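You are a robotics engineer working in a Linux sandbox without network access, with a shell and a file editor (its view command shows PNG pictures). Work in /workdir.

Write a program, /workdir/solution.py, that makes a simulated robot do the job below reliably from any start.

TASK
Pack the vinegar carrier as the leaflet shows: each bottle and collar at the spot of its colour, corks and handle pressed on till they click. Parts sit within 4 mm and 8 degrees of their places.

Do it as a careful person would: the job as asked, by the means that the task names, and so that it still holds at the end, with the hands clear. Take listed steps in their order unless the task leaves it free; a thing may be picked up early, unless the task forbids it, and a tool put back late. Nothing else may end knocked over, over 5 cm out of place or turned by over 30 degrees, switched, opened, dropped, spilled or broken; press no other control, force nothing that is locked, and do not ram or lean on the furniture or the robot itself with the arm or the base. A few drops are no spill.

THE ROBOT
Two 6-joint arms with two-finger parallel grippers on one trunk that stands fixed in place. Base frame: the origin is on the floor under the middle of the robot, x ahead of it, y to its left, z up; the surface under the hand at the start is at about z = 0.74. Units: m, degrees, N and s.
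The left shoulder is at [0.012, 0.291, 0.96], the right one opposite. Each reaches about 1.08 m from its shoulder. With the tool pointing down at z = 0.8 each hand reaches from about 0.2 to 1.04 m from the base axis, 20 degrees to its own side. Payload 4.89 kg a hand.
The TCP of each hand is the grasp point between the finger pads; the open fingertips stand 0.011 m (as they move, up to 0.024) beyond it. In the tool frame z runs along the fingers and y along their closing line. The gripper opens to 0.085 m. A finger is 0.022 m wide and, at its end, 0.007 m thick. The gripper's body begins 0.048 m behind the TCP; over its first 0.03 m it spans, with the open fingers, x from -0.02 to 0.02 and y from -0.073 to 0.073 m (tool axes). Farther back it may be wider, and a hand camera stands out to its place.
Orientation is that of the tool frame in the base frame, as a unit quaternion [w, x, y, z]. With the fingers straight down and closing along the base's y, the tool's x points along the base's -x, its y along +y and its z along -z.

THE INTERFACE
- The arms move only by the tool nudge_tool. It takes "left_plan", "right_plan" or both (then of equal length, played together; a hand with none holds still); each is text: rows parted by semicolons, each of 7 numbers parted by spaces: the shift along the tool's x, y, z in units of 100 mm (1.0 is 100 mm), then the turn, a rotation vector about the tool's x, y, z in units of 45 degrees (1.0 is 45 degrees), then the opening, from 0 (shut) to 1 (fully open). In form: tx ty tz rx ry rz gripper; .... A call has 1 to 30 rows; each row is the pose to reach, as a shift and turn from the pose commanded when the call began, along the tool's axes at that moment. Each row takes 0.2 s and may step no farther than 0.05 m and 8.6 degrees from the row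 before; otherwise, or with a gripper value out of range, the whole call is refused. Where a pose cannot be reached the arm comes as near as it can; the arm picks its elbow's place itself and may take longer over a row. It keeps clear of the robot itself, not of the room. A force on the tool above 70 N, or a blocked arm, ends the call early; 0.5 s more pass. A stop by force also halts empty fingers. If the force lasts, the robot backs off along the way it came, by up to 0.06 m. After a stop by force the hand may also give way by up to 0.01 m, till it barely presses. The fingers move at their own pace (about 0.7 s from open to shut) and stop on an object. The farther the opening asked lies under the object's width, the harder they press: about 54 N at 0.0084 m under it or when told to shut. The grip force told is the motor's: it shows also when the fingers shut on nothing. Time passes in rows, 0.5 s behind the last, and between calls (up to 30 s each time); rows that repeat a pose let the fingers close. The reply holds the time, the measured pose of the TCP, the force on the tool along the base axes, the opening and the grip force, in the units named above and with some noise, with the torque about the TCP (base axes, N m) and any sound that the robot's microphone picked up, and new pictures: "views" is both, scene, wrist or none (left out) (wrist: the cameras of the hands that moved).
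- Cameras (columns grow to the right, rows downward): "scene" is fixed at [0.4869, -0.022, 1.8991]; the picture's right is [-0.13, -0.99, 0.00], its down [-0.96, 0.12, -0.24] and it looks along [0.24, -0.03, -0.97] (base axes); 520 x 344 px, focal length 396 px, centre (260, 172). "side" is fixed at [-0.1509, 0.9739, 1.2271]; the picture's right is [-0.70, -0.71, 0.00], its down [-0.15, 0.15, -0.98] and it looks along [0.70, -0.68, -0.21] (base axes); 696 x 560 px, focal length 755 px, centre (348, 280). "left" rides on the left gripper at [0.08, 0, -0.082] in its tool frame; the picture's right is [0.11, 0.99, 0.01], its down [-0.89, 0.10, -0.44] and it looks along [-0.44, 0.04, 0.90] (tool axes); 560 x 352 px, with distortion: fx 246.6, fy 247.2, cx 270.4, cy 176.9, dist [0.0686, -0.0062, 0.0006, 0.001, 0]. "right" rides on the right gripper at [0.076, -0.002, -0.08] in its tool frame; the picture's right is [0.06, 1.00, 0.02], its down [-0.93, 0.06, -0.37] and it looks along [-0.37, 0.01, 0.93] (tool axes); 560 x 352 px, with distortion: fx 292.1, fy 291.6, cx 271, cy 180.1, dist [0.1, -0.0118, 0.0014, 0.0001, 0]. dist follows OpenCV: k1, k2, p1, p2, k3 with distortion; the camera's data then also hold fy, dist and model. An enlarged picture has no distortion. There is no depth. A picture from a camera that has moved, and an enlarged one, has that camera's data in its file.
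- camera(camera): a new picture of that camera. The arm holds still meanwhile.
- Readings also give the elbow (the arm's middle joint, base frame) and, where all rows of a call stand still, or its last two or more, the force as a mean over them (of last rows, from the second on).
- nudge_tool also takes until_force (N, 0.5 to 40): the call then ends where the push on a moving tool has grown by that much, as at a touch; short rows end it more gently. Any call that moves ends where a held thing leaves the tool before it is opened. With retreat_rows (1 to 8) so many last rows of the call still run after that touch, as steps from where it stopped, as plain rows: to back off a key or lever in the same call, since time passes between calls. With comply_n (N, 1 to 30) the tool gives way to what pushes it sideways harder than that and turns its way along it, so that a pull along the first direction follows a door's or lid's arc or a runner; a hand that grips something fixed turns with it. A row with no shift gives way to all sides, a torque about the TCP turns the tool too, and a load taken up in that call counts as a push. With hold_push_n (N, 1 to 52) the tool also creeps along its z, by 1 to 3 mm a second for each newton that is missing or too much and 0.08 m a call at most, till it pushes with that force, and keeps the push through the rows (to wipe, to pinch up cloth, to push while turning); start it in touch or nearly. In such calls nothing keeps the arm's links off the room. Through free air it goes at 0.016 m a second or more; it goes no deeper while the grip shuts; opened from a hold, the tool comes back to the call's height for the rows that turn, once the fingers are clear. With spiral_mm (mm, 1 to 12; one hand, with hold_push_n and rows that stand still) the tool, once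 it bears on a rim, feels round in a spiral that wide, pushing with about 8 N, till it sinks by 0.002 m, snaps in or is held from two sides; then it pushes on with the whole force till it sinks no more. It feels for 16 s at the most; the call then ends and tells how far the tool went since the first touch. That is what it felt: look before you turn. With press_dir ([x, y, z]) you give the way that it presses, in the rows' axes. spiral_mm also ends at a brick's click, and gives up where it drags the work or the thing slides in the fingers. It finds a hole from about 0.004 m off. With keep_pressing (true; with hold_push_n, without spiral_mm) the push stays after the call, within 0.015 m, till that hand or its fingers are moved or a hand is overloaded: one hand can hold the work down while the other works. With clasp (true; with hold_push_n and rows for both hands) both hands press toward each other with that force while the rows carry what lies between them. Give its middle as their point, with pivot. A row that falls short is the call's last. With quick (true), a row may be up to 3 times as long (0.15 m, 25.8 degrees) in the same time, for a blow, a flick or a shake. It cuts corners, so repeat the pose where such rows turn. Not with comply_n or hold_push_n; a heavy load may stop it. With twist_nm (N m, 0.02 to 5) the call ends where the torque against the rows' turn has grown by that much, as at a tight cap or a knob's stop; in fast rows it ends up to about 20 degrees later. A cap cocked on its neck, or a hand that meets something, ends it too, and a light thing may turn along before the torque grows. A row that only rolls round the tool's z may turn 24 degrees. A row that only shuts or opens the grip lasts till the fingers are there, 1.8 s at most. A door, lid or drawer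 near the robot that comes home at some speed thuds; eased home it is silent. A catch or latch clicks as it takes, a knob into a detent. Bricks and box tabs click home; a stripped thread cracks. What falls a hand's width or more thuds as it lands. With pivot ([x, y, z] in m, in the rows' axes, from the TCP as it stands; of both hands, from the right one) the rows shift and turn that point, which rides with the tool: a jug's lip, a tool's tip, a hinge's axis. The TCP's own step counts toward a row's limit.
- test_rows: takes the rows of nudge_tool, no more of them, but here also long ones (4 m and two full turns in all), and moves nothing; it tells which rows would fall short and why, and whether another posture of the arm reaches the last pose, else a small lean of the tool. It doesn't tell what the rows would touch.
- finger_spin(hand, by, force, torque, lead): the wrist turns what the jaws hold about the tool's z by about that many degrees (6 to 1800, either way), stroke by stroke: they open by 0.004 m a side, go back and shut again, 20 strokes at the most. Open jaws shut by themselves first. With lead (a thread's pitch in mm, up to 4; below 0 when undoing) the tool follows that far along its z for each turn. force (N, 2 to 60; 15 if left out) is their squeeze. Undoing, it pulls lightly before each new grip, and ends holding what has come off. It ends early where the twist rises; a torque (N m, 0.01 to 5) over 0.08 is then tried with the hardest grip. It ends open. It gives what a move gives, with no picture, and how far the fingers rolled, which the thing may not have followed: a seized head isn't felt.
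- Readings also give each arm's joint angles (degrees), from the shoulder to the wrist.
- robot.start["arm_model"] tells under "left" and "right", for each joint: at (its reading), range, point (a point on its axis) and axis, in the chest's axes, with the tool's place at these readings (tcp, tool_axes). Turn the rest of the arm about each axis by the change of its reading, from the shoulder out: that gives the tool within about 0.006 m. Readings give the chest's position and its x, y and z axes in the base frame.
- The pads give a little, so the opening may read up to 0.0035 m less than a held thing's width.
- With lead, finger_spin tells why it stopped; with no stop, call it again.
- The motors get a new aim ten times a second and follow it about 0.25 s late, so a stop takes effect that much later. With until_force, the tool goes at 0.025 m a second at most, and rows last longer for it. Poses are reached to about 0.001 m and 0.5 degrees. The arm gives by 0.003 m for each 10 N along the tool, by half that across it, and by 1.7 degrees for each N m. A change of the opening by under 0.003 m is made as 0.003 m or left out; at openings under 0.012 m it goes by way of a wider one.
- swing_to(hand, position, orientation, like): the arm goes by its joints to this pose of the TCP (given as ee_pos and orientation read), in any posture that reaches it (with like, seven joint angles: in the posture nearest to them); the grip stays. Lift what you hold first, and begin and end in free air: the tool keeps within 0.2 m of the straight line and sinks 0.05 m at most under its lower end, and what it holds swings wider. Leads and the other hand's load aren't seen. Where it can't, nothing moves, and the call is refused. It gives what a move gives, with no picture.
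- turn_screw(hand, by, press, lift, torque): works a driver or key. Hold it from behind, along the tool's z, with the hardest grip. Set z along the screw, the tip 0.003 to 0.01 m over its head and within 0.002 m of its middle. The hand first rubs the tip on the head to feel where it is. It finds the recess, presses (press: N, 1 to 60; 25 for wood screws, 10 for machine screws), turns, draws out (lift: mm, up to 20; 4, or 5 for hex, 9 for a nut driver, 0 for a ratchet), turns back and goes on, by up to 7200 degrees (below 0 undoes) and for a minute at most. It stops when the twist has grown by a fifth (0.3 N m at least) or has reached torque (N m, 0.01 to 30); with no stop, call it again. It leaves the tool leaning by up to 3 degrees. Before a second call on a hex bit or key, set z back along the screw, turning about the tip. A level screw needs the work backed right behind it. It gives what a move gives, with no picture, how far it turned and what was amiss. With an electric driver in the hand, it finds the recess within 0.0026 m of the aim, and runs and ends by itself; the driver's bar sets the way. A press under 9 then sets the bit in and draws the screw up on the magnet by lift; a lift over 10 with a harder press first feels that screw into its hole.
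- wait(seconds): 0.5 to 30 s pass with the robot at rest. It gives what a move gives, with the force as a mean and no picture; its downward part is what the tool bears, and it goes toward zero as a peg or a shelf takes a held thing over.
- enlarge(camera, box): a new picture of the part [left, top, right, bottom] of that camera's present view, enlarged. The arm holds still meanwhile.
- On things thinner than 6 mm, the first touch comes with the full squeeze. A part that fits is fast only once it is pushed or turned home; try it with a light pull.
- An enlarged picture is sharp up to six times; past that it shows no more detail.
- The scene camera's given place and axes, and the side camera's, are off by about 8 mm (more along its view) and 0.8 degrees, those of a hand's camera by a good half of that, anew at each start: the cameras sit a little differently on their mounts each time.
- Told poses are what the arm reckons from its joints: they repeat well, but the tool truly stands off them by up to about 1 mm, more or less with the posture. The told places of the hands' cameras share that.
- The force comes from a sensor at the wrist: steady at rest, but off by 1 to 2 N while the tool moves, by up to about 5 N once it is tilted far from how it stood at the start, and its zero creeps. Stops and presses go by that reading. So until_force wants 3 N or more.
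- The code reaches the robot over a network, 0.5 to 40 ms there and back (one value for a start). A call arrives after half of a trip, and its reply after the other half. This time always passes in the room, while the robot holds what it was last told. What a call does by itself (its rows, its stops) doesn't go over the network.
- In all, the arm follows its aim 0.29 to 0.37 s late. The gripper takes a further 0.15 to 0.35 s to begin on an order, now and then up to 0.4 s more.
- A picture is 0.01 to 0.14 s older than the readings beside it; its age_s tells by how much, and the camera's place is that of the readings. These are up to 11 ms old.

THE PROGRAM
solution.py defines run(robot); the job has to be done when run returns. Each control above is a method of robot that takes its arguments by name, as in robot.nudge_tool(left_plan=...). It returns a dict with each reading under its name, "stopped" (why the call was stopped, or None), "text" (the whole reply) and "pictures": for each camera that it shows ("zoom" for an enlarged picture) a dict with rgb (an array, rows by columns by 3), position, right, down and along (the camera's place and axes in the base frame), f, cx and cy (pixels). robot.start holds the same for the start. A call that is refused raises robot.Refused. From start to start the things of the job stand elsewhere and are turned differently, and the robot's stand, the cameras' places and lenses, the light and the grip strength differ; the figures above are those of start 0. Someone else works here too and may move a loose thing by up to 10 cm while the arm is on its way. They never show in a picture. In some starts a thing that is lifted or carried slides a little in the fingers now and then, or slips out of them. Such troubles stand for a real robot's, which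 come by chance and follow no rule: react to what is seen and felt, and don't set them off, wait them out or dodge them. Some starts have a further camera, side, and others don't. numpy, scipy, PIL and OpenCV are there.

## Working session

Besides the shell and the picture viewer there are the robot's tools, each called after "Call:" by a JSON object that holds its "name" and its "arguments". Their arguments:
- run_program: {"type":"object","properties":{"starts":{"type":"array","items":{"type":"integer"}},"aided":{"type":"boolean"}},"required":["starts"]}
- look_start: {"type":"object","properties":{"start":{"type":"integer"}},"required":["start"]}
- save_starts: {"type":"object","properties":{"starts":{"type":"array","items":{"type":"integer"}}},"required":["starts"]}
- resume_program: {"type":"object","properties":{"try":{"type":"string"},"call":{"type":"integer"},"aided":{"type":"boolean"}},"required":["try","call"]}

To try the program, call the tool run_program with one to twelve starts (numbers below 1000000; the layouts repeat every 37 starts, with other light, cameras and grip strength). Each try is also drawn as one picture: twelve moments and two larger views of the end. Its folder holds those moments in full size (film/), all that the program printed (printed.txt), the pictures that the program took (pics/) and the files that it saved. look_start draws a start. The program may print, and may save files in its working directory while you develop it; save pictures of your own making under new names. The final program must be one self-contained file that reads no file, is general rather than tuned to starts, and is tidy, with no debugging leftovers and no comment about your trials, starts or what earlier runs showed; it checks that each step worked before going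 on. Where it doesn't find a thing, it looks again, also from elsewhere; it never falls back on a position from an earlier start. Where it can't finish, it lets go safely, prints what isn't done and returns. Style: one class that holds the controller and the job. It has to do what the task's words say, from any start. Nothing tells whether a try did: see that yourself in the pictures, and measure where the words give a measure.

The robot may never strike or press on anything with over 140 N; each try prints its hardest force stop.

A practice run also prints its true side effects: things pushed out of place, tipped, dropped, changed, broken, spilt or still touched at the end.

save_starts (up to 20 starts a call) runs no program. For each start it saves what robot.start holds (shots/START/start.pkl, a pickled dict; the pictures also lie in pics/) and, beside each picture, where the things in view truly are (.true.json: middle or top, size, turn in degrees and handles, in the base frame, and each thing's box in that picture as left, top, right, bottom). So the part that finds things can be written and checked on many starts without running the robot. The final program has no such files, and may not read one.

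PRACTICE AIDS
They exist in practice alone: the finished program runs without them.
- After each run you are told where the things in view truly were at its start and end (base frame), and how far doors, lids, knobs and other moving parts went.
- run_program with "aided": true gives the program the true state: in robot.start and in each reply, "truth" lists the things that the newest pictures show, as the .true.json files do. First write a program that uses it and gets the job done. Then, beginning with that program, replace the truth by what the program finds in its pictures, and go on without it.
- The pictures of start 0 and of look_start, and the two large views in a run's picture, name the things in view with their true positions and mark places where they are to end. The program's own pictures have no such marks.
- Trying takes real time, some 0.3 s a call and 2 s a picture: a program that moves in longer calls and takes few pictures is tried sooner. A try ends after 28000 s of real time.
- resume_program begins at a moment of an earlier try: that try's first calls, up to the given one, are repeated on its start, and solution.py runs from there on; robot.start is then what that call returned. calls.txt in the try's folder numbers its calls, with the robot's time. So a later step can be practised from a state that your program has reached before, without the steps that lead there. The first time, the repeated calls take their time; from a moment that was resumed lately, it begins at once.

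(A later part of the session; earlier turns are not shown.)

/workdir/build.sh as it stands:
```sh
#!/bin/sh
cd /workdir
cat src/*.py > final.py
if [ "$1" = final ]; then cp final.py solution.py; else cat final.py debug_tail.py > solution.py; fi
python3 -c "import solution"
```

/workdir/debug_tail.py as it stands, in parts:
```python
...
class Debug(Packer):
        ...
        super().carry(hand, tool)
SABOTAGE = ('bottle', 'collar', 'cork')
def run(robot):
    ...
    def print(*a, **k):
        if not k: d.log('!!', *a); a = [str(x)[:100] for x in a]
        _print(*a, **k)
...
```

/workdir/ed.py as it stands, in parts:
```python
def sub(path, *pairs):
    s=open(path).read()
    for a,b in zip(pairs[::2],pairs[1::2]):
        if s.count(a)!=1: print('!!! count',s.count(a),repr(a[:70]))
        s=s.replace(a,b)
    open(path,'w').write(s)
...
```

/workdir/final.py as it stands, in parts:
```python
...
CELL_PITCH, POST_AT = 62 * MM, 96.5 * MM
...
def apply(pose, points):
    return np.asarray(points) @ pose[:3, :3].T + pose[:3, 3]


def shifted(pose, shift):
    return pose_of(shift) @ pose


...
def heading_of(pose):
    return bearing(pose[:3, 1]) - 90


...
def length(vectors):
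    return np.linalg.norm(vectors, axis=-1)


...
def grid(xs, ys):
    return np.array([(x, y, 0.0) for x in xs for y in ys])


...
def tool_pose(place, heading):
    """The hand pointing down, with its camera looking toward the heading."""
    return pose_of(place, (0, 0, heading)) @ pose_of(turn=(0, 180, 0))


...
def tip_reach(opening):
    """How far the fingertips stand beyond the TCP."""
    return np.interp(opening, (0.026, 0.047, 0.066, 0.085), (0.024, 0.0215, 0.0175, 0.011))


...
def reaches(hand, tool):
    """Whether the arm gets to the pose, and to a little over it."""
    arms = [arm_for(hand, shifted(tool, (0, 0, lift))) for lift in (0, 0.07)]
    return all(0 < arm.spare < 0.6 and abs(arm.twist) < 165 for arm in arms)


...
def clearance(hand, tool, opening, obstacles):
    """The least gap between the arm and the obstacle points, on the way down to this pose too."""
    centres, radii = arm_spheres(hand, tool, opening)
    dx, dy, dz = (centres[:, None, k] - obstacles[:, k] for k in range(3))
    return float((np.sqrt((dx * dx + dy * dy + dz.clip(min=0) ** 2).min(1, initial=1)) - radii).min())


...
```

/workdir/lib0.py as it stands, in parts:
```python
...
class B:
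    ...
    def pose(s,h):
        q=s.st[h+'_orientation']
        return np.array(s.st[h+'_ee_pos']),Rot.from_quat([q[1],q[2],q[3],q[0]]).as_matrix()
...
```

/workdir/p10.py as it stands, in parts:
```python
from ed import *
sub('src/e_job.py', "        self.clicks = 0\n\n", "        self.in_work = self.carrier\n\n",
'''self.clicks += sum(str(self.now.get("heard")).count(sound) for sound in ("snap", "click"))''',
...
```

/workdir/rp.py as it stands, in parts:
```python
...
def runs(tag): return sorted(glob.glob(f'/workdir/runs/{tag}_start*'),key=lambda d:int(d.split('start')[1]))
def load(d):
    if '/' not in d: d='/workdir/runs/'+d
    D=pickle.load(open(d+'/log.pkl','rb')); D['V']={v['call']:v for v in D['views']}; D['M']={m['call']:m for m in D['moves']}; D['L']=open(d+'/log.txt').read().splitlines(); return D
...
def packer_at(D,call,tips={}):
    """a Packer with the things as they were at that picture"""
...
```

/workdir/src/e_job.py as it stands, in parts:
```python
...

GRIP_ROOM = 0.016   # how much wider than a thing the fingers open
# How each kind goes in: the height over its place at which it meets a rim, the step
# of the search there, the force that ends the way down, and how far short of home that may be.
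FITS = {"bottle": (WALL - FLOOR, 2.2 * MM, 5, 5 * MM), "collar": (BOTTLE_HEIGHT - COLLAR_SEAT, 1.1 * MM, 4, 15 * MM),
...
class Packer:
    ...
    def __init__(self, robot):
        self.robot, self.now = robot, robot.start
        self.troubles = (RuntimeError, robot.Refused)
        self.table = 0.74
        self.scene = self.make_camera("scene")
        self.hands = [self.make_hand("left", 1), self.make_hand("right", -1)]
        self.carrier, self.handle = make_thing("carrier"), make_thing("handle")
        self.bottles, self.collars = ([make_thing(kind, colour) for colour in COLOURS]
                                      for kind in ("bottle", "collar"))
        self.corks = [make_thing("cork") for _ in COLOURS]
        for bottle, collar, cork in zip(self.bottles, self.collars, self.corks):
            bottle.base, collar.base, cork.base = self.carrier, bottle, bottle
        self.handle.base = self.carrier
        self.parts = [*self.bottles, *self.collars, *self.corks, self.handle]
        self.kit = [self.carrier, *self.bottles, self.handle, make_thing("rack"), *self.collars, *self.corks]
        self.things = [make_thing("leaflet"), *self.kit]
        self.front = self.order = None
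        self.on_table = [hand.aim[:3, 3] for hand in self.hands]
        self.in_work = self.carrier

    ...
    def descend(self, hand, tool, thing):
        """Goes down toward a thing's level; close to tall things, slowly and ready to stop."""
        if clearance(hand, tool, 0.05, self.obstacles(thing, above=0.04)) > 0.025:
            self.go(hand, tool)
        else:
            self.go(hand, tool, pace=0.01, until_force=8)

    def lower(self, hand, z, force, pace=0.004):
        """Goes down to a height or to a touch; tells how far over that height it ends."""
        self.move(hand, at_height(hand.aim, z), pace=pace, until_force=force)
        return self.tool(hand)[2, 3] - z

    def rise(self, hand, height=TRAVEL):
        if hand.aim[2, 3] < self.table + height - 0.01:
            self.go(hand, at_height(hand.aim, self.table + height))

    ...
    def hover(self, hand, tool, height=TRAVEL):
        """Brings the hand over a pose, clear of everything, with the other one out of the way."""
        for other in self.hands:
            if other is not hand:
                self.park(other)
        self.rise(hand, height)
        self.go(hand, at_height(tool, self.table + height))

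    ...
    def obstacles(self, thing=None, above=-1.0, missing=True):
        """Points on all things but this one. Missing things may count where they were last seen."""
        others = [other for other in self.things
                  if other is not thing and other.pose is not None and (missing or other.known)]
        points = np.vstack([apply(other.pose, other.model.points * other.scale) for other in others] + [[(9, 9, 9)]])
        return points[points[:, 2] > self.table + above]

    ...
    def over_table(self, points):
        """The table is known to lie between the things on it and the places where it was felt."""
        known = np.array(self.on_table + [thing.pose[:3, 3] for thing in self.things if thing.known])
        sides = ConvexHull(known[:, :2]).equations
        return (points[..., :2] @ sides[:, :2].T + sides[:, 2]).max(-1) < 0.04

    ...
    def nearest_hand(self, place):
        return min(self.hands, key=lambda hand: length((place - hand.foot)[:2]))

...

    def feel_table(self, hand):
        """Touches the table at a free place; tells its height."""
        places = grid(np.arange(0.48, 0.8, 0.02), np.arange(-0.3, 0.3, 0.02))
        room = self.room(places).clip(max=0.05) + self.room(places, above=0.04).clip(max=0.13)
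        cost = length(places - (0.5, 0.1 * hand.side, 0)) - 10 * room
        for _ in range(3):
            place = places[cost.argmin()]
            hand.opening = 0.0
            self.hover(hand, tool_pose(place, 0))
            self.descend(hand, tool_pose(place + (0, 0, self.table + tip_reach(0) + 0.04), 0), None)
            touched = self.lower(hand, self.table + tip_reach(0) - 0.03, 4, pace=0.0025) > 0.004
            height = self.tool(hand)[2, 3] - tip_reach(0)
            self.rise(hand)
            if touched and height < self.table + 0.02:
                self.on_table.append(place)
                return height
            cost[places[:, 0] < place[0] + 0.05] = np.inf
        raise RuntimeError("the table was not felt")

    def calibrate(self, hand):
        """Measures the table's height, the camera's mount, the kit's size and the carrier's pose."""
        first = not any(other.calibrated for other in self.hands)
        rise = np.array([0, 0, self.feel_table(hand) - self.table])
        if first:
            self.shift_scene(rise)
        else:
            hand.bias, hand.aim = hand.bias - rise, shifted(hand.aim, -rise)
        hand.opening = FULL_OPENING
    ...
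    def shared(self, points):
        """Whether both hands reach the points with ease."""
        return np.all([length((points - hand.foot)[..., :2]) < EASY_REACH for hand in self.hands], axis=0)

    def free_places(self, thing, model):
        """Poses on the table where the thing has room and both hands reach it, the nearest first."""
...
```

View /workdir/v/a.jpg

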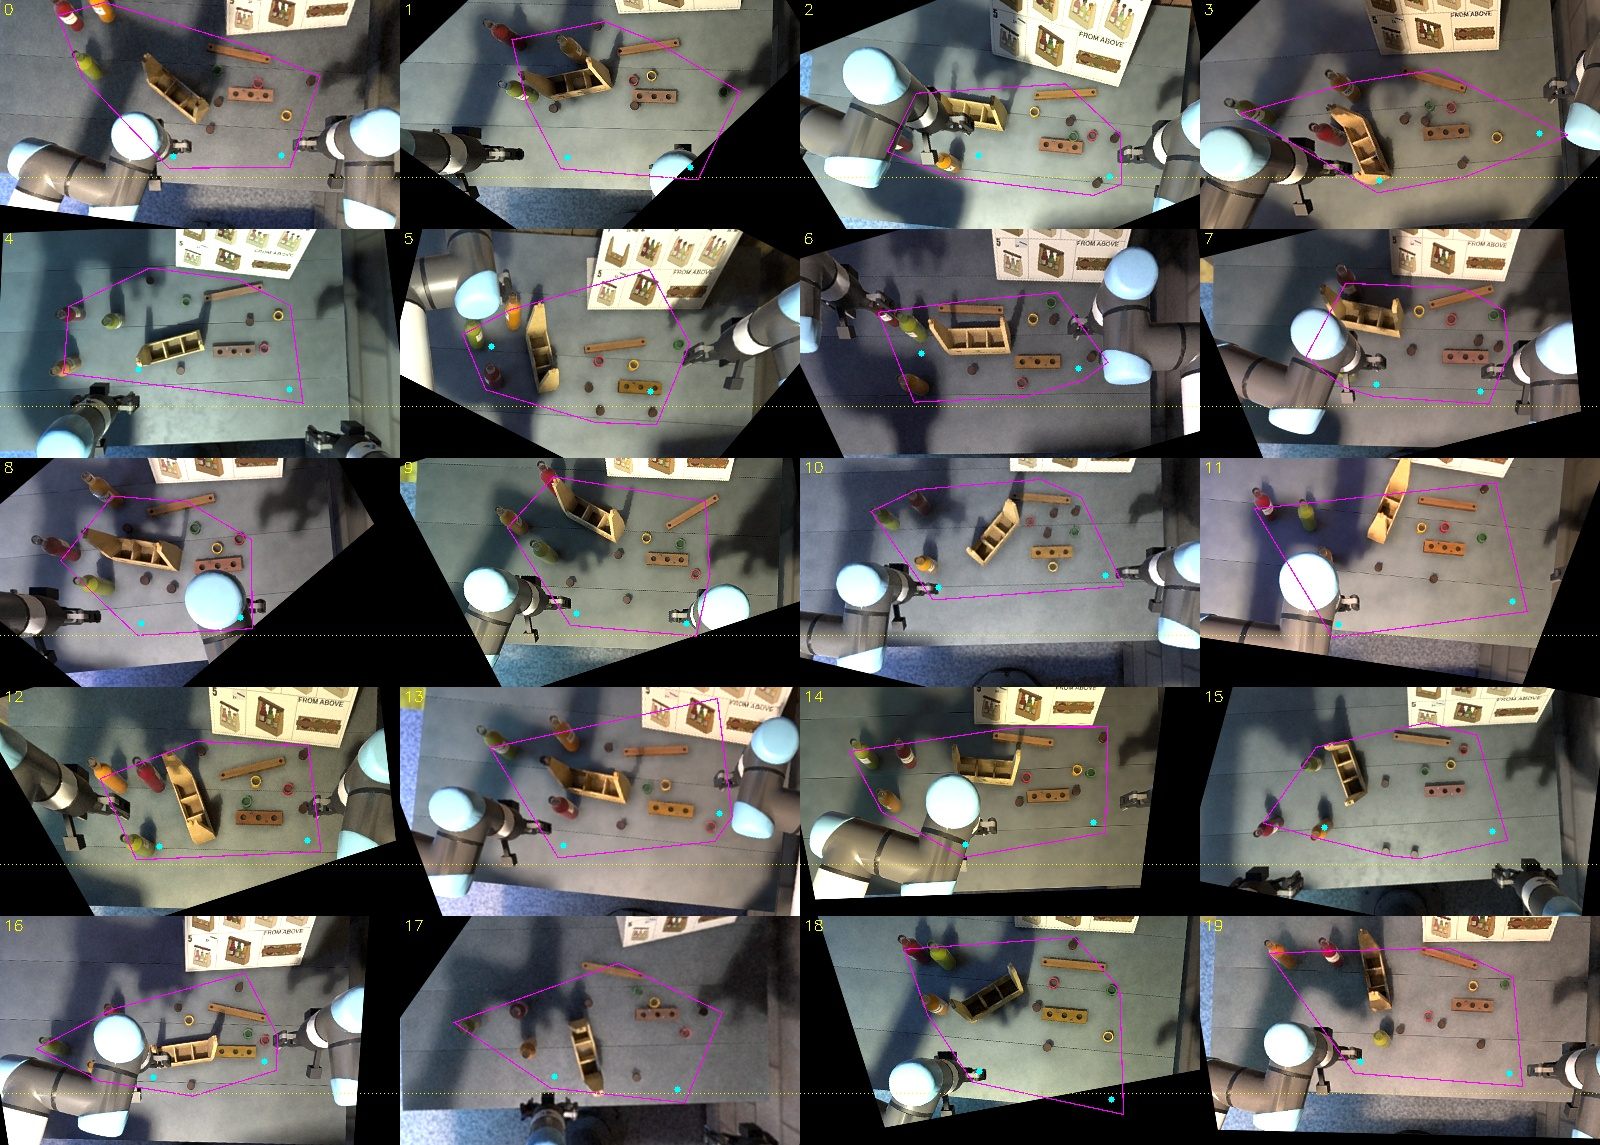

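```bash
cd /workdir && cat ed.py && cat > e9.py <<'E'
from ed import *
p='src/e_job.py'
s=open(p).read()
a=s.index('    def feel_table'); b=s.index('    def calibrate')
s=s[:a]+'''    def feel_table(self, hand):
        """Touches the table where the whole arm has room, until a height has come out twice."""
        places = grid(np.arange(0.49, 0.8, 0.03), np.arange(-0.33, 0.34, 0.03))
        tools = [tool_pose(place + (0, 0, self.table + tip_reach(0)), 0) for place in places]
        tall = self.obstacles(above=0.04)
        gaps = [clearance(hand, tool, 0, tall) if reaches(hand, tool) else -1 for tool in tools]
        costs = length(places - (0, 0.1 * hand.side, 0)) - 30 * np.minimum(self.room(places), gaps).clip(max=0.05)
        heights = [self.table for other in self.hands if other.calibrated]
        hand.opening = 0.0
        for _ in range(5):
            place, tool = places[costs.argmin()], tools[costs.argmin()]
            costs += (0.15 - length(places - place)).clip(min=0)
            self.hover(hand, tool)
            self.descend(hand, shifted(tool, (0, 0, 0.04)), None)
            self.lower(hand, tool[2, 3] - 0.03, 4, pace=0.0025)
            stop, height = self.now["stopped"], self.tool(hand)[2, 3] - tip_reach(0)
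            self.rise(hand)
            if stop and "blocked" not in stop:
                self.on_table.append(place + (MARGIN, 0, 0))
                if any(abs(height - other) < 0.002 for other in heights):
                    return height
                heights.append(height)
        raise RuntimeError("the table was not felt")

'''+s[b:]
open(p,'w').write(s)
sub(p,'''GRIP_ROOM = 0.016   # how much wider than a thing the fingers open
''','''GRIP_ROOM = 0.016   # how much wider than a thing the fingers open
MARGIN = 0.04       # how far the table is taken to reach beyond the middle of a thing on it
''','self.on_table = [hand.aim[:3, 3] for hand in self.hands]','self.on_table = [hand.aim[:3, 3] + (MARGIN, 0, 0) for hand in self.hands]',
'sides[:, 2]).max(-1) < 0.04','sides[:, 2]).max(-1) < MARGIN')
sub('debug_tail.py',"SABOTAGE = ('bottle', 'collar', 'cork')","SABOTAGE = ()")
E
python3 e9.py && ./build.sh && cat > u2.py <<'E'
exec(open('rp.py').read())
import time
seen=set()
for d in runs('019')+runs('018')+runs('017')+runs('022')+runs('021'):
    n=int(d.split('start')[1])%37
    if n in seen: continue
    try: D=load(d)
    except Exception as e: continue
    seen.add(n)
    c=[v['call'] for v in D['views'] if v['cam']!='scene'][0]
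    P=packer_at(D,c)
    st=pickle.load(open(f'shots/{n}/start.pkl','rb'))
    P.on_table=[np.array(st[h+'_ee_pos'])+(0.04,0,0) for h in ('left','right')]+P.on_table[2:]
    o=[]
    for hand in sorted(P.hands,key=lambda h:h is not P.nearest_hand(P.carrier.pose[:3,3])):
        t=time.time()
        places = grid(np.arange(0.49, 0.8, 0.03), np.arange(-0.33, 0.34, 0.03))
        tools = [tool_pose(place + (0, 0, P.table + tip_reach(0)), 0) for place in places]
        tall = P.obstacles(above=0.04)
        gaps = [clearance(hand, tool, 0, tall) if reaches(hand, tool) else -1 for tool in tools]
        room=np.minimum(P.room(places), gaps)
        costs = length(places - (0, 0.1 * hand.side, 0)) - 30 * room.clip(max=0.05)
        for k in range(2):
            i=costs.argmin(); costs += (0.15 - length(places - places[i])).clip(min=0); o.append('%s(%.2f %.2f) %.0f'%(hand.name[0],*places[i][:2],room[i]*1000))
            if len(o)<3: P.on_table.append(places[i]+(0.04,0,0))
    t=time.time()-t
    near=P.shared(apply(P.carrier.pose, grid((-CELL_PITCH, CELL_PITCH), (0,)))).all()
    f=None if near else next(P.free_places(P.carrier,P.carrier.model),None)
    print(n,*o,'%.1fs'%t,'near' if near else 'NONE' if f is None else (f[:2,3],round(heading_of(f)-heading_of(P.carrier.pose)), round(1000*P.room(apply(f,P.carrier.model.points*P.carrier.scale),P.carrier).min())))
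E
python3 u2.py
```

```text
def sub(path, *pairs):
    s=open(path).read()
    for a,b in zip(pairs[::2],pairs[1::2]):
        if s.count(a)!=1: print('!!! count',s.count(a),repr(a[:70]))
        s=s.replace(a,b)
    open(path,'w').write(s)
def cut(path, start, end, new):
    s=open(path).read(); a=s.index(start); b=s.index(end,a+1) if end else len(s)
    open(path,'w').write(s[:a]+new+s[b:])
10 l(0.49 0.09) 179 l(0.49 0.24) 151 r(0.49 -0.09) 223 r(0.49 -0.24) 221 0.1s (array([0.73, 0.05]), 0, 73)
17 l(0.49 0.18) 71 l(0.49 0.33) 100 r(0.49 -0.18) 63 r(0.49 -0.33) 191 0.1s near
19 l(0.49 0.09) 94 l(0.49 0.24) 178 r(0.49 -0.09) 149 r(0.49 -0.24) 149 0.1s (array([ 0.61, -0.13]), 50, 46)
2 l(0.49 0.03) 59 l(0.49 -0.12) 91 r(0.49 -0.09) 95 r(0.49 -0.24) 60 0.1s (array([0.65, 0.09]), 0, 75)
3 l(0.49 0.21) 59 l(0.49 0.33) 119 r(0.49 -0.12) 79 r(0.49 -0.30) 67 0.1s near
4 l(0.49 0.09) 104 l(0.49 0.24) 104 r(0.49 -0.09) 150 r(0.49 -0.24) 170 0.1s near
5 l(0.49 -0.27) 73 l(0.61 -0.18) 54 r(0.49 -0.27) 73 r(0.61 -0.18) 54 0.1s (array([0.59, 0.17]), -12, 71)
6 l(0.49 0.09) 57 l(0.49 -0.03) 55 r(0.49 -0.15) 69 r(0.49 -0.00) 79 0.1s near
7 l(0.49 0.06) 72 l(0.49 0.27) 62 r(0.49 -0.09) 149 r(0.49 -0.24) 132 0.1s (array([ 0.58, -0.03]), 0, 39)
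8 l(0.49 0.09) 114 l(0.49 0.24) 69 r(0.49 -0.09) 189 r(0.49 -0.24) 215 0.1s (array([0.54, 0.15]), -348, 26)
9 r(0.49 -0.09) 87 r(0.49 -0.24) 146 l(0.49 0.09) 143 l(0.49 0.24) 179 0.1s (array([ 0.7 , -0.02]), -12, 30)
11 l(0.49 0.09) 207 l(0.49 0.24) 152 r(0.49 -0.09) 172 r(0.49 -0.24) 209 0.1s (array([0.64, 0.  ]), 0, 48)
12 l(0.49 0.33) 55 l(0.49 -0.27) 57 r(0.49 -0.12) 67 r(0.49 -0.27) 116 0.1s near
13 l(0.49 0.09) 88 l(0.49 0.24) 138 r(0.49 -0.09) 109 r(0.49 -0.24) 149 0.1s near
14 l(0.49 0.09) 226 l(0.49 0.24) 164 r(0.49 -0.09) 190 r(0.49 -0.24) 201 0.1s (array([0.65, 0.11]), 0, 57)
15 l(0.49 0.12) 68 l(0.49 0.27) 58 r(0.49 -0.12) 65 r(0.49 -0.27) 210 0.1s (array([0.63, 0.14]), -24, 50)
16 l(0.49 0.21) 51 l(0.49 -0.03) 52 r(0.49 -0.09) 67 r(0.49 -0.24) 117 0.1s near
18 l(0.49 0.09) 177 l(0.49 0.24) 205 r(0.49 -0.09) 149 r(0.49 -0.24) 152 0.1s (array([0.71, 0.06]), 0, 71)
0 l(0.49 0.09) 139 l(0.49 0.24) 229 r(0.49 -0.09) 159 r(0.49 -0.24) 191 0.1s (array([0.61, 0.13]), 0, 71)
1 l(0.49 0.09) 196 l(0.49 0.24) 183 r(0.49 -0.09) 220 r(0.49 -0.24) 234 0.1s (array([0.62, 0.03]), 0, 67)
```

```bash
cd /workdir && python3 - <<'E'
from ed import *
sub('src/e_job.py','self.lower(hand, tool[2, 3] - 0.03, 4, pace=0.0025)','self.lower(hand, tool[2, 3] - 0.024, 4, pace=0.0025)')
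E
./build.sh; cat src/b_vision.py src/c_find.py
```

```text
# ---------------------------------------------------------------- pictures

def camera_pose(picture):
    pose = pose_of(picture["position"])
    axes = np.array([picture["right"], picture["down"], picture["along"]], float).T
    pose[:3, :3] = Rotation.from_matrix(axes).as_matrix()
    return pose


def make_view(picture, mount=np.eye(4), bias=(0, 0, 0), blinds=()):
    """A picture made ready for measuring. Its layers are brightness and two colour contrasts.
    `mount` and `bias` correct the camera's told pose; `blinds` block the sight."""
    rgb, f, centre = np.asarray(picture["rgb"]), picture["f"], np.array([picture["cx"], picture["cy"]])
    if picture.get("dist") is not None:
        lens = np.array([[f, 0, centre[0]], [0, picture["fy"], centre[1]], [0, 0, 1]])
        ideal = np.array([[f, 0, centre[0]], [0, f, centre[1]], [0, 0, 1]])
        maps = cv2.initUndistortRectifyMap(lens, np.array(picture["dist"], float), None, ideal,
                                           rgb.shape[1::-1], cv2.CV_32FC1)
        rgb = cv2.remap(rgb, *maps, cv2.INTER_LINEAR, borderMode=cv2.BORDER_REPLICATE)
    red, green, blue = cv2.split(cv2.GaussianBlur(rgb.astype(np.float32), (0, 0), 1.4))
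    brightness = cv2.GaussianBlur(rgb.astype(np.float32).mean(2), (0, 0), 0.9)
    layers = cv2.merge([brightness, 1.5 * (red - green), 0.6 * (red + green) - 1.2 * blue])
    return SimpleNamespace(rgb=rgb, layers=layers, f=f, centre=centre - 0.5, size=np.array(rgb.shape[1::-1]),
                           pose=shifted(camera_pose(picture), bias) @ mount, blinds=list(blinds), cache={})


def project(view, points, pose=None):
    pose = view.pose if pose is None else pose
    local = (points - pose[:3, 3]) @ pose[:3, :3]
    return view.centre + view.f * local[..., :2] / local[..., 2:].clip(min=0.01)


def pixels_per_metre(view, points):
    return view.f / ((points - view.pose[:3, 3]) @ view.pose[:3, 2]).clip(min=0.01)


def in_frame(view, pixels, margin=3):
    return ((pixels >= margin) & (pixels < view.size - margin)).all(-1)


def sample(image, pixels):
    """Interpolated values at a two-dimensional array of pixels."""
    pixels = pixels.astype(np.float32)
    return np.concatenate([cv2.remap(image, pixels[start:start + 30000], None, cv2.INTER_LINEAR,
                                     borderMode=cv2.BORDER_REPLICATE)
                           for start in range(0, len(pixels), 30000)])


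def without_border(image):
    image[[0, -1]] = 0
    image[:, [0, -1]] = 0
    return image


def edge_noise(view):
    """Size of the layers' slope where there is no edge."""
    if "noise" not in view.cache:
        slope = (view.layers[::3, 2:] - view.layers[::3, :-2]) / 2
        view.cache["noise"] = float(np.median(length(slope))) + 0.1
    return view.cache["noise"]


def edge_field(view, blur):
    """Edge directions as double-angle vectors, about 1 long on any clear edge, spread over `blur` pixels."""
    blur = max(0.5, round(2 * blur) / 2)
    if blur not in view.cache:
        gx, gy = (cv2.Sobel(view.layers, cv2.CV_32F, *order, scale=1 / 8) for order in ((1, 0), (0, 1)))
        xx, yy, xy = (gx * gx).sum(2), (gy * gy).sum(2), (gx * gy).sum(2)
        tensor = cv2.GaussianBlur(cv2.merge([xx - yy, 2 * xy, xx + yy]), (0, 0), blur)
        floor = (2.5 * edge_noise(view)) ** 2
        field = cv2.GaussianBlur(tensor[..., :2] / (tensor[..., 2:] + floor), (0, 0), blur / 2)
        view.cache[blur] = without_border(field)
    return view.cache[blur]


def visible_edges(view, model, pose, scale, bodies=()):
    """Outline points (shape's frame, unscaled) that the view shows, with pixels and unit normals."""
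    eye = view.pose[:3, 3]
    edges = outline(model, apply(inverse(pose), eye) / scale)
    points = apply(pose, edges[:, :3] * scale)
    pixels = project(view, points)
    along = unit(project(view, points + 0.1 * MM * edges[:, 3:] @ pose[:3, :3].T) - pixels)
    shown = in_frame(view, pixels) & ~hidden(points, eye, [*view.blinds, *bodies])
    return SimpleNamespace(points=edges[shown, :3], pixels=pixels[shown], share=shown.mean(),
                           normals=along[shown][:, ::-1] * (1, -1),
                           density=pixels_per_metre(view, points[shown]))


def match_edges(view, edges, reach):
    """Looks across each outline point, within `reach` metres, for the picture's edge.
    Adds where it is (`found`), how far off in pixels (`off`) and how clear, 0 to 1."""
    span = np.maximum(reach * edges.density, 2.0)[:, None]
    steps = np.linspace(-1, 1, 2 * int(min(span.max(), 30) * 1.5) + 3)
    across, along = edges.normals[:, None], edges.normals[:, None, ::-1] * (1, -1)
    line = edges.pixels[:, None] + (steps * span)[..., None] * across
    breadth = (1.5 * MM * edges.density).clip(max=8)
    strip = [line + part * breadth[:, None, None] * along for part in np.linspace(-1, 1, 5)]

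    def slope(way):
        return length(np.mean([sample(view.layers, at + way) - sample(view.layers, at - way) for at in strip], 0)) / 2

    strength, sideways = slope(across), slope(along)
    before, here, after = strength[:, :-2], strength[:, 1:-1], strength[:, 2:]
    clear = (here - 1.5 * sideways[:, 1:-1]).clip(min=0) * (here >= before) * (here > after)
    rows, best = np.arange(len(line)), (np.sqrt(clear) * (1 - 0.7 * steps[1:-1] ** 2)).argmax(1)
    a, b, c = before[rows, best], here[rows, best], after[rows, best]
    between = (0.5 * (a - c) / np.minimum(a - 2 * b + c, -1e-9)).clip(-0.5, 0.5)
    edges.off = (steps[best + 1] + between * (steps[1] - steps[0])) * span[:, 0]
    edges.found = edges.pixels + edges.off[:, None] * edges.normals
    edges.clear = (clear[rows, best] * np.sqrt(1 + breadth / 2) / (2 * edge_noise(view)) - 0.4).clip(0, 1)
    return edges


def support_of(edges):
    """The share of an outline that lies on edges: in all, and of the parts that face the worst way."""
    hits = edges.clear * (np.abs(edges.off) < np.maximum(0.6 * MM * edges.density, 1.0))
    facing = (edges.normals @ ring(1, 0)[:, :2].T) ** 2 + 0.005
    return hits.mean(), (hits @ facing / facing.sum(0)).min()


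def fit(views, model, pose, scale, slack, bodies=(), reaches=(3, 2, 1.2, 0.8, 0.6), axes=np.eye(3),
        loose_mount=False):
    """Draws a shape's outline onto the edges in the views.

    `slack` tells how far the guess may be off: shift along the axes (mm), turn about them, and
    size (percent); 0 holds a value fixed. With `loose_mount` the camera's mount is fitted too,
    and the views' poses are corrected. `share` in the result is how much of the outline is in
    sight, and `support` how much of that lies on edges."""
    slack = np.r_[slack, np.multiply((3, 3, 7, 0.4, 0.4, 0.4), loose_mount)]
    free, values = np.flatnonzero(slack), np.zeros(13)
    pivot = apply(pose, model.middle * scale)
    cameras = [view.pose for view in views]

    def state(v):
        return (pose_of(pivot + axes @ v[:3] * MM, axes @ v[3:6]) @ shifted(pose, -pivot),
                scale * (1 + v[6] / 100), pose_of(v[7:10] * MM, v[10:]))

    def matches(reach):
        where, size, mount = state(values)
        result = []
        for view, camera in zip(views, cameras):
            view.pose = camera @ mount
            edges = visible_edges(view, model, where, size, bodies)
            if len(edges.points) >= 8:
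                edges.tolerance = np.maximum(0.3 * reach * MM * edges.density, 0.5)
                result.append((view, camera, match_edges(view, edges, reach * MM)))
        return result

    def misses(v, pairs):
        where, size, mount = state(v)
        return np.concatenate([((project(view, apply(where, e.points * size), camera @ mount) - e.found)
                                * e.normals).sum(1) / e.tolerance for view, camera, e in pairs])

    for reach in reaches:
        pairs = matches(reach)
        if not pairs or not len(free):
            break
        clear = np.concatenate([edges.clear for _, _, edges in pairs])
        miss = misses(values, pairs)
        slopes = np.stack([(misses(values + 0.01 * np.eye(13)[k], pairs) - miss) / 0.01 for k in free], 1)
        step = np.zeros(len(free))
        for _ in range(5):
            weighted = slopes.T * clear / (1 + (miss + slopes @ step) ** 2)
            step = -np.linalg.solve(weighted @ slopes + np.diag(slack[free] ** -2),
                                    weighted @ miss + values[free] * slack[free] ** -2)
        values[free] += step
    shown = [edges for _, _, edges in matches(0.8)]
    where, size, mount = state(values)
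    support, weakest = np.mean([support_of(edges) for edges in shown] or [(0, 0)], 0)
    return SimpleNamespace(model=model, pose=where, scale=size, mount=mount, support=support, weakest=weakest,
                           shown=shown, share=max([edges.share for edges in shown], default=0.0))


def best_of(results):
    return max(results, key=lambda result: result.support - 0.1 * result.model.tipped)


def edge_scores(view, model, pose, scale, offsets, step, bodies=()):
    """How well the outline lies along edges when the thing is shifted by each offset."""
    edges = visible_edges(view, model, pose, scale, bodies)
    if edges.share < 0.2:
        return np.zeros(len(offsets))
    thin = slice(None, None, 1 + len(edges.points) // 160)
    points, (nx, ny) = apply(pose, edges.points[thin] * scale), edges.normals[thin].T
    field = edge_field(view, 0.4 * step * np.median(edges.density))
    found = sample(field, project(view, points + offsets[:, None]))
    return (found * np.c_[nx * nx - ny * ny, 2 * nx * ny]).sum(2).mean(1)


def search(view, model, poses, scale, offsets, step, bodies=(), count=1):
    """Among the poses, each shifted by the offsets, those that suit the edges best, with their scores."""
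    scores = np.array([edge_scores(view, model, pose, scale, offsets, step, bodies) for pose in poses])
    best, found = scores.max(0), []
    while len(found) < count and best.max() > -np.inf:
        index = best.argmax()
        found.append((best[index], shifted(poses[scores[:, index].argmax()], offsets[index])))
        best[length(offsets - offsets[index]) < 2.2 * MM] = -np.inf
    return found


def swung(model, pose, swing):
    """The pose, turned on the table by up to `swing` either way."""
    turns = np.linspace(-swing, swing, 9) if swing < 90 else np.arange(0, 360, 0.3 / model.radius)
    return [turned_in_place(pose, (0, 0, turn)) for turn in ([0] if model.round else turns)]


def identify(view, models, scales, guess, doubt, bodies, rough=False):
    """The best fit of one of the models, at one of the sizes, within `doubt` of a guess; a tipped
    model has to fit clearly better. `rough` allows for a camera whose mount hasn't been measured."""
    step, results = max(MM, doubt / 10), []
    reaches = (5, 4, 3, 2, 1.5, 1, 0.8) if rough else (2, 1.5, 1, 0.8, 0.6)
    for model, scale in product(models, scales):
        if model.tipped and results and best_of(results).support > 0.8:
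            break
        poses = swung(model, guess, 180 if len(models) > 1 else 300 * doubt)
        slack = (5, 5, 0, 0, 0, 0 if model.round else 5, len(scales) > 1)
        for _, pose in search(view, model, poses, scale, disc(doubt, step), step, bodies, 1 if rough else 5):
            results.append(fit([copy(view)], model, pose, scale, slack, bodies, reaches, loose_mount=rough))
            if results[-1].support > 0.88:
                break
    return best_of(results)


def as_told(view, result):
    """A fitted pose, shifted to where the camera would see it if its mount were as told.
    All things in one camera's sight then share one error."""
    eye, foot = view.pose[:3, 3], result.pose[:3, 3]
    ray = apply(view.pose @ inverse(view.pose @ result.mount), foot) - eye
    return shifted(result.pose, eye + ray * (foot[2] - eye[2]) / ray[2] - foot)


# ---------------------------------------------------------------- finding things

# Colour against the table's: hue, how far it may stray, and the least saturation.
PAINTS = {"carrier": (65, 15, 0.35), "handle": (58, 18, 0.4), "rack": (50, 25, 0.3), "cork": (32, 32, 0.16),
          "red bottle": (22, 20, 0.4), "yellow bottle": (74, 20, 0.55), "green bottle": (82, 20, 0.55),
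          "red collar": (18, 18, 0.4), "yellow collar": (75, 15, 0.55), "green collar": (150, 35, 0.22)}


def make_thing(kind, colour=None):
    """`model` is the shape as it lies; `labelled` tells that its x axis points to its label; `moves` and
    `misses` count how often it was stood elsewhere and looked for in vain; `tried` lists grips."""
    model = copy(SHAPES[kind])
    return SimpleNamespace(kind=kind, colour=colour, name=f"{colour} {kind}" if colour else kind,
                           upright=model, model=model, pose=None, scale=1.0, warmth=0.0, moves=0, misses=0, tried=[],
                           known=False, labelled=False, seated=False, clicked=False, done=False)


def ways_to_lie(thing):
    return [thing.upright, *TIPPED.get(thing.kind, [])]


def width_of(thing):
    return thing.model.width * thing.scale


def frame_of(model, scale):
    return shifted(model.frame, model.frame[:3, 3] * (scale - 1))


def own_pose(thing):
    """The pose of the thing's own axes, however it lies."""
    return thing.pose @ frame_of(thing.model, thing.scale)


def bodies_of(things):
    return [body for thing in things for body in placed(thing.model.solids, thing.pose, thing.scale)]


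def chroma(view):
    """Red against green and yellow against blue, without the picture's colour cast."""
    if "chroma" not in view.cache:
        red, green, blue = cv2.split(np.log(cv2.GaussianBlur(view.rgb.astype(np.float32), (0, 0), 0.8) + 6))
        parts = [part - np.median(part[::3, ::3]) for part in (red - green, (red + green) / 2 - blue)]
        view.cache["chroma"] = cv2.merge(parts)
    return view.cache["chroma"]


def paint_map(view, thing, bodies=()):
    """1 where the picture has the thing's colour, -1 where it hasn't, 0 where other things cover it."""
    if thing.kind == "leaflet":
        light = cv2.morphologyEx(view.rgb.min(2), cv2.MORPH_CLOSE, np.ones((13, 13), np.uint8))
        match = light > 0.8 * np.percentile(light, 98)
    else:
        hue, stray, least = PAINTS[thing.name]
        strengths, hues = cv2.cartToPolar(*cv2.split(chroma(view)), angleInDegrees=True)
        off = np.abs(wrapped(hues - hue))
        match = (1 + (stray - off) / 10).clip(0, 1) * (1.5 * strengths / least - 0.5).clip(0, 1)
    paint = 2 * match.astype(np.float32) - 1
    for body in [*bodies, *view.blinds]:
        corners = project(view, body.corners).clip(-1e4, 1e4)
        cv2.fillConvexPoly(paint, cv2.convexHull(corners.round().astype(np.int32)), 0)
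    return without_border(paint)


def likely_poses(view, model, scale, paint, places, count):
    """The poses, among the places, at which a thing's colour stands out best."""
    places = places[in_frame(view, project(view, places + model.skin[0] * (0, 0, 1)))]
    if not len(places):
        return []

    def painted(points, turn):
        offsets = apply(pose_of(turn=(0, 0, turn)), points * scale)
        return sample(paint, project(view, places[:, None] + offsets)).mean(1)

    scores = np.array([painted(model.skin, turn) - 0.5 * painted(model.around, turn) for turn in model.turns])
    best, poses = scores.max(0), []
    while len(poses) < count and best.max() > 0:
        index = best.argmax()
        poses.append(pose_of(places[index], (0, 0, model.turns[scores[:, index].argmax()])))
        best[length(places - places[index]) < 0.022] = -1
    return poses


def sightings(view, thing, table, bodies):
    """Fits of the thing anywhere on the table, the likeliest first. Each has a `merit` for its
    outline and colour, and the `warmth` of that colour, which is red against green."""
    results = []
    paint = paint_map(view, thing, [body for body in bodies if body.corners[:, 2].max() > table + 0.04])

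    def free(places):
        return gap_to(places + (0, 0, 0.012), bodies) > 0.007

    for model in [thing.upright] if thing.pose is None and not thing.misses else ways_to_lie(thing):
        places = disc(0.66, 0.004 + model.radius / 20) + (0.8, 0, table)
        step = 0.002 + model.radius / 60
        poses = likely_poses(view, model, thing.scale, paint, places[free(places)], 40 if model.round else 10)
        guesses = [search(view, model, swung(model, pose, 0.7 / model.radius), thing.scale,
                          disc(5.5 * step, step), step)[0] for pose in poses]
        guesses = sorted((guess for guess in guesses if free(guess[1][:3, 3])), key=lambda guess: -guess[0])
        for _, pose in guesses[:6]:
            slack = (9, 9, 0, 0, 0, 0, 0) if model.round else (9, 9, 0, 0, 0, 3, 3)
            result = fit([view], model, pose, thing.scale, slack, bodies, np.array([2, 1.5, 1, 0.7, 0.5]) * step / MM)
            skin = project(view, apply(result.pose, model.skin * result.scale))[None]
            painted = sample(paint, skin)[0]
            share = painted.clip(min=0).sum() / (np.abs(painted).sum() + 1)
            red, green, _ = painted.clip(min=0.01) @ sample(view.rgb, skin)[0] + 1
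            result.warmth = red / green
            colour = share if thing.kind == "leaflet" else min(1, 0.2 + 1.5 * share)
            result.merit = (result.weakest if model.tipped else result.support) * min(1, result.share / 0.6) * colour
            results.append(result)
    results.sort(key=lambda result: -result.merit)
    return [result for index, result in enumerate(results)
            if all(apart(result.pose, better.pose) > 0.012 for better in results[:index])]


def spot_votes(view, carrier, bodies):
    """For each long wall in view, how clearly it shows each order of the coloured spots."""
    hues = {"red": 0, "green": 175, "yellow": 80}
    patch = disc(3 * MM, MM)[:, (0, 2, 1)]
    eye, votes = view.pose[:3, 3], {}
    for side in (-1, 1):
        spots = np.array([(cell * CELL_PITCH, side * 34.5 * MM, 43 * MM) for cell in (-1, 0, 1)])
        points = [apply(carrier.pose, (spots[:, None] + patch + (beside, 0, 0)) * carrier.scale)
                  for beside in (0, -16 * MM, 16 * MM)]
        pixels = [project(view, patches) for patches in points]
        if side * unit(eye - points[0][1, 0]) @ carrier.pose[:3, 1] > 0.15:
            shown = in_frame(view, pixels[0][:, 0]) & ~hidden(points[0][:, 0], eye, [*view.blinds, *bodies])
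            spot, before, after = (np.median(sample(chroma(view), patches), axis=1) for patches in pixels)
            contrast = (spot - (before + after) / 2) * shown[:, None]
            for order in permutations(COLOURS):
                votes[side, order] = sum(min(0.3, seen @ toward(hues[colour])[:2])
                                         for colour, seen in zip(order, contrast))
    return votes


def label_bearing(view, bottle, bodies):
    """The way that a bottle's label faces, or None if the view shows neither of its ends.
    On the unrolled glass, an end is an upright edge at which the label's two level edges stop."""
    eye, foot = view.pose[:3, 3], bottle.pose[:3, 3]
    low, high = LABEL_HEIGHTS
    angles = bearing(eye - foot) + np.arange(-70, 71)
    circle = LABEL_RADIUS * np.array([toward(angle) for angle in angles])
    points = foot + bottle.scale * np.array([circle + (0, 0, z) for z in np.linspace(low - 5 * MM, high + 5 * MM, 53)])
    pixels = project(view, points)
    blocked = hidden(points[::4].reshape(-1, 3), eye, [*view.blinds, *bodies]).reshape(-1, len(angles))
    shown = in_frame(view, pixels).all(0) & ~blocked.any(0)
    glass, floor = sample(view.layers, pixels), 2.5 * edge_noise(view)
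    level = length(np.gradient(cv2.blur(glass, (7, 1)), axis=0))
    level = np.array([level[2:9].max(0), level[-9:-2].max(0)])
    level = (level ** 2 / (level ** 2 + floor ** 2)).mean(0)
    upright = np.percentile(length(np.gradient(cv2.blur(glass, (1, 7)), axis=1))[9:-9], 30, axis=0)
    ends = [(level[at + side * np.arange(3, 18)].mean() - level[at - side * np.arange(4, 14)].mean(), at, side)
            for at, side in product(range(20, 121), (-1, 1)) if shown[at - 15:at + 16].all()]
    score, at, side = max([(stop * upright[at] / (upright[at] + floor), at, side) for stop, at, side in ends],
                          default=(0, 0, 0))
    if score < 0.46:
        return None
    near = np.arange(-10, 11)
    return angles[at] + near[(upright[at + near] / (1 + np.abs(near) / 3)).argmax()] + side * LABEL_ARC / 2
```

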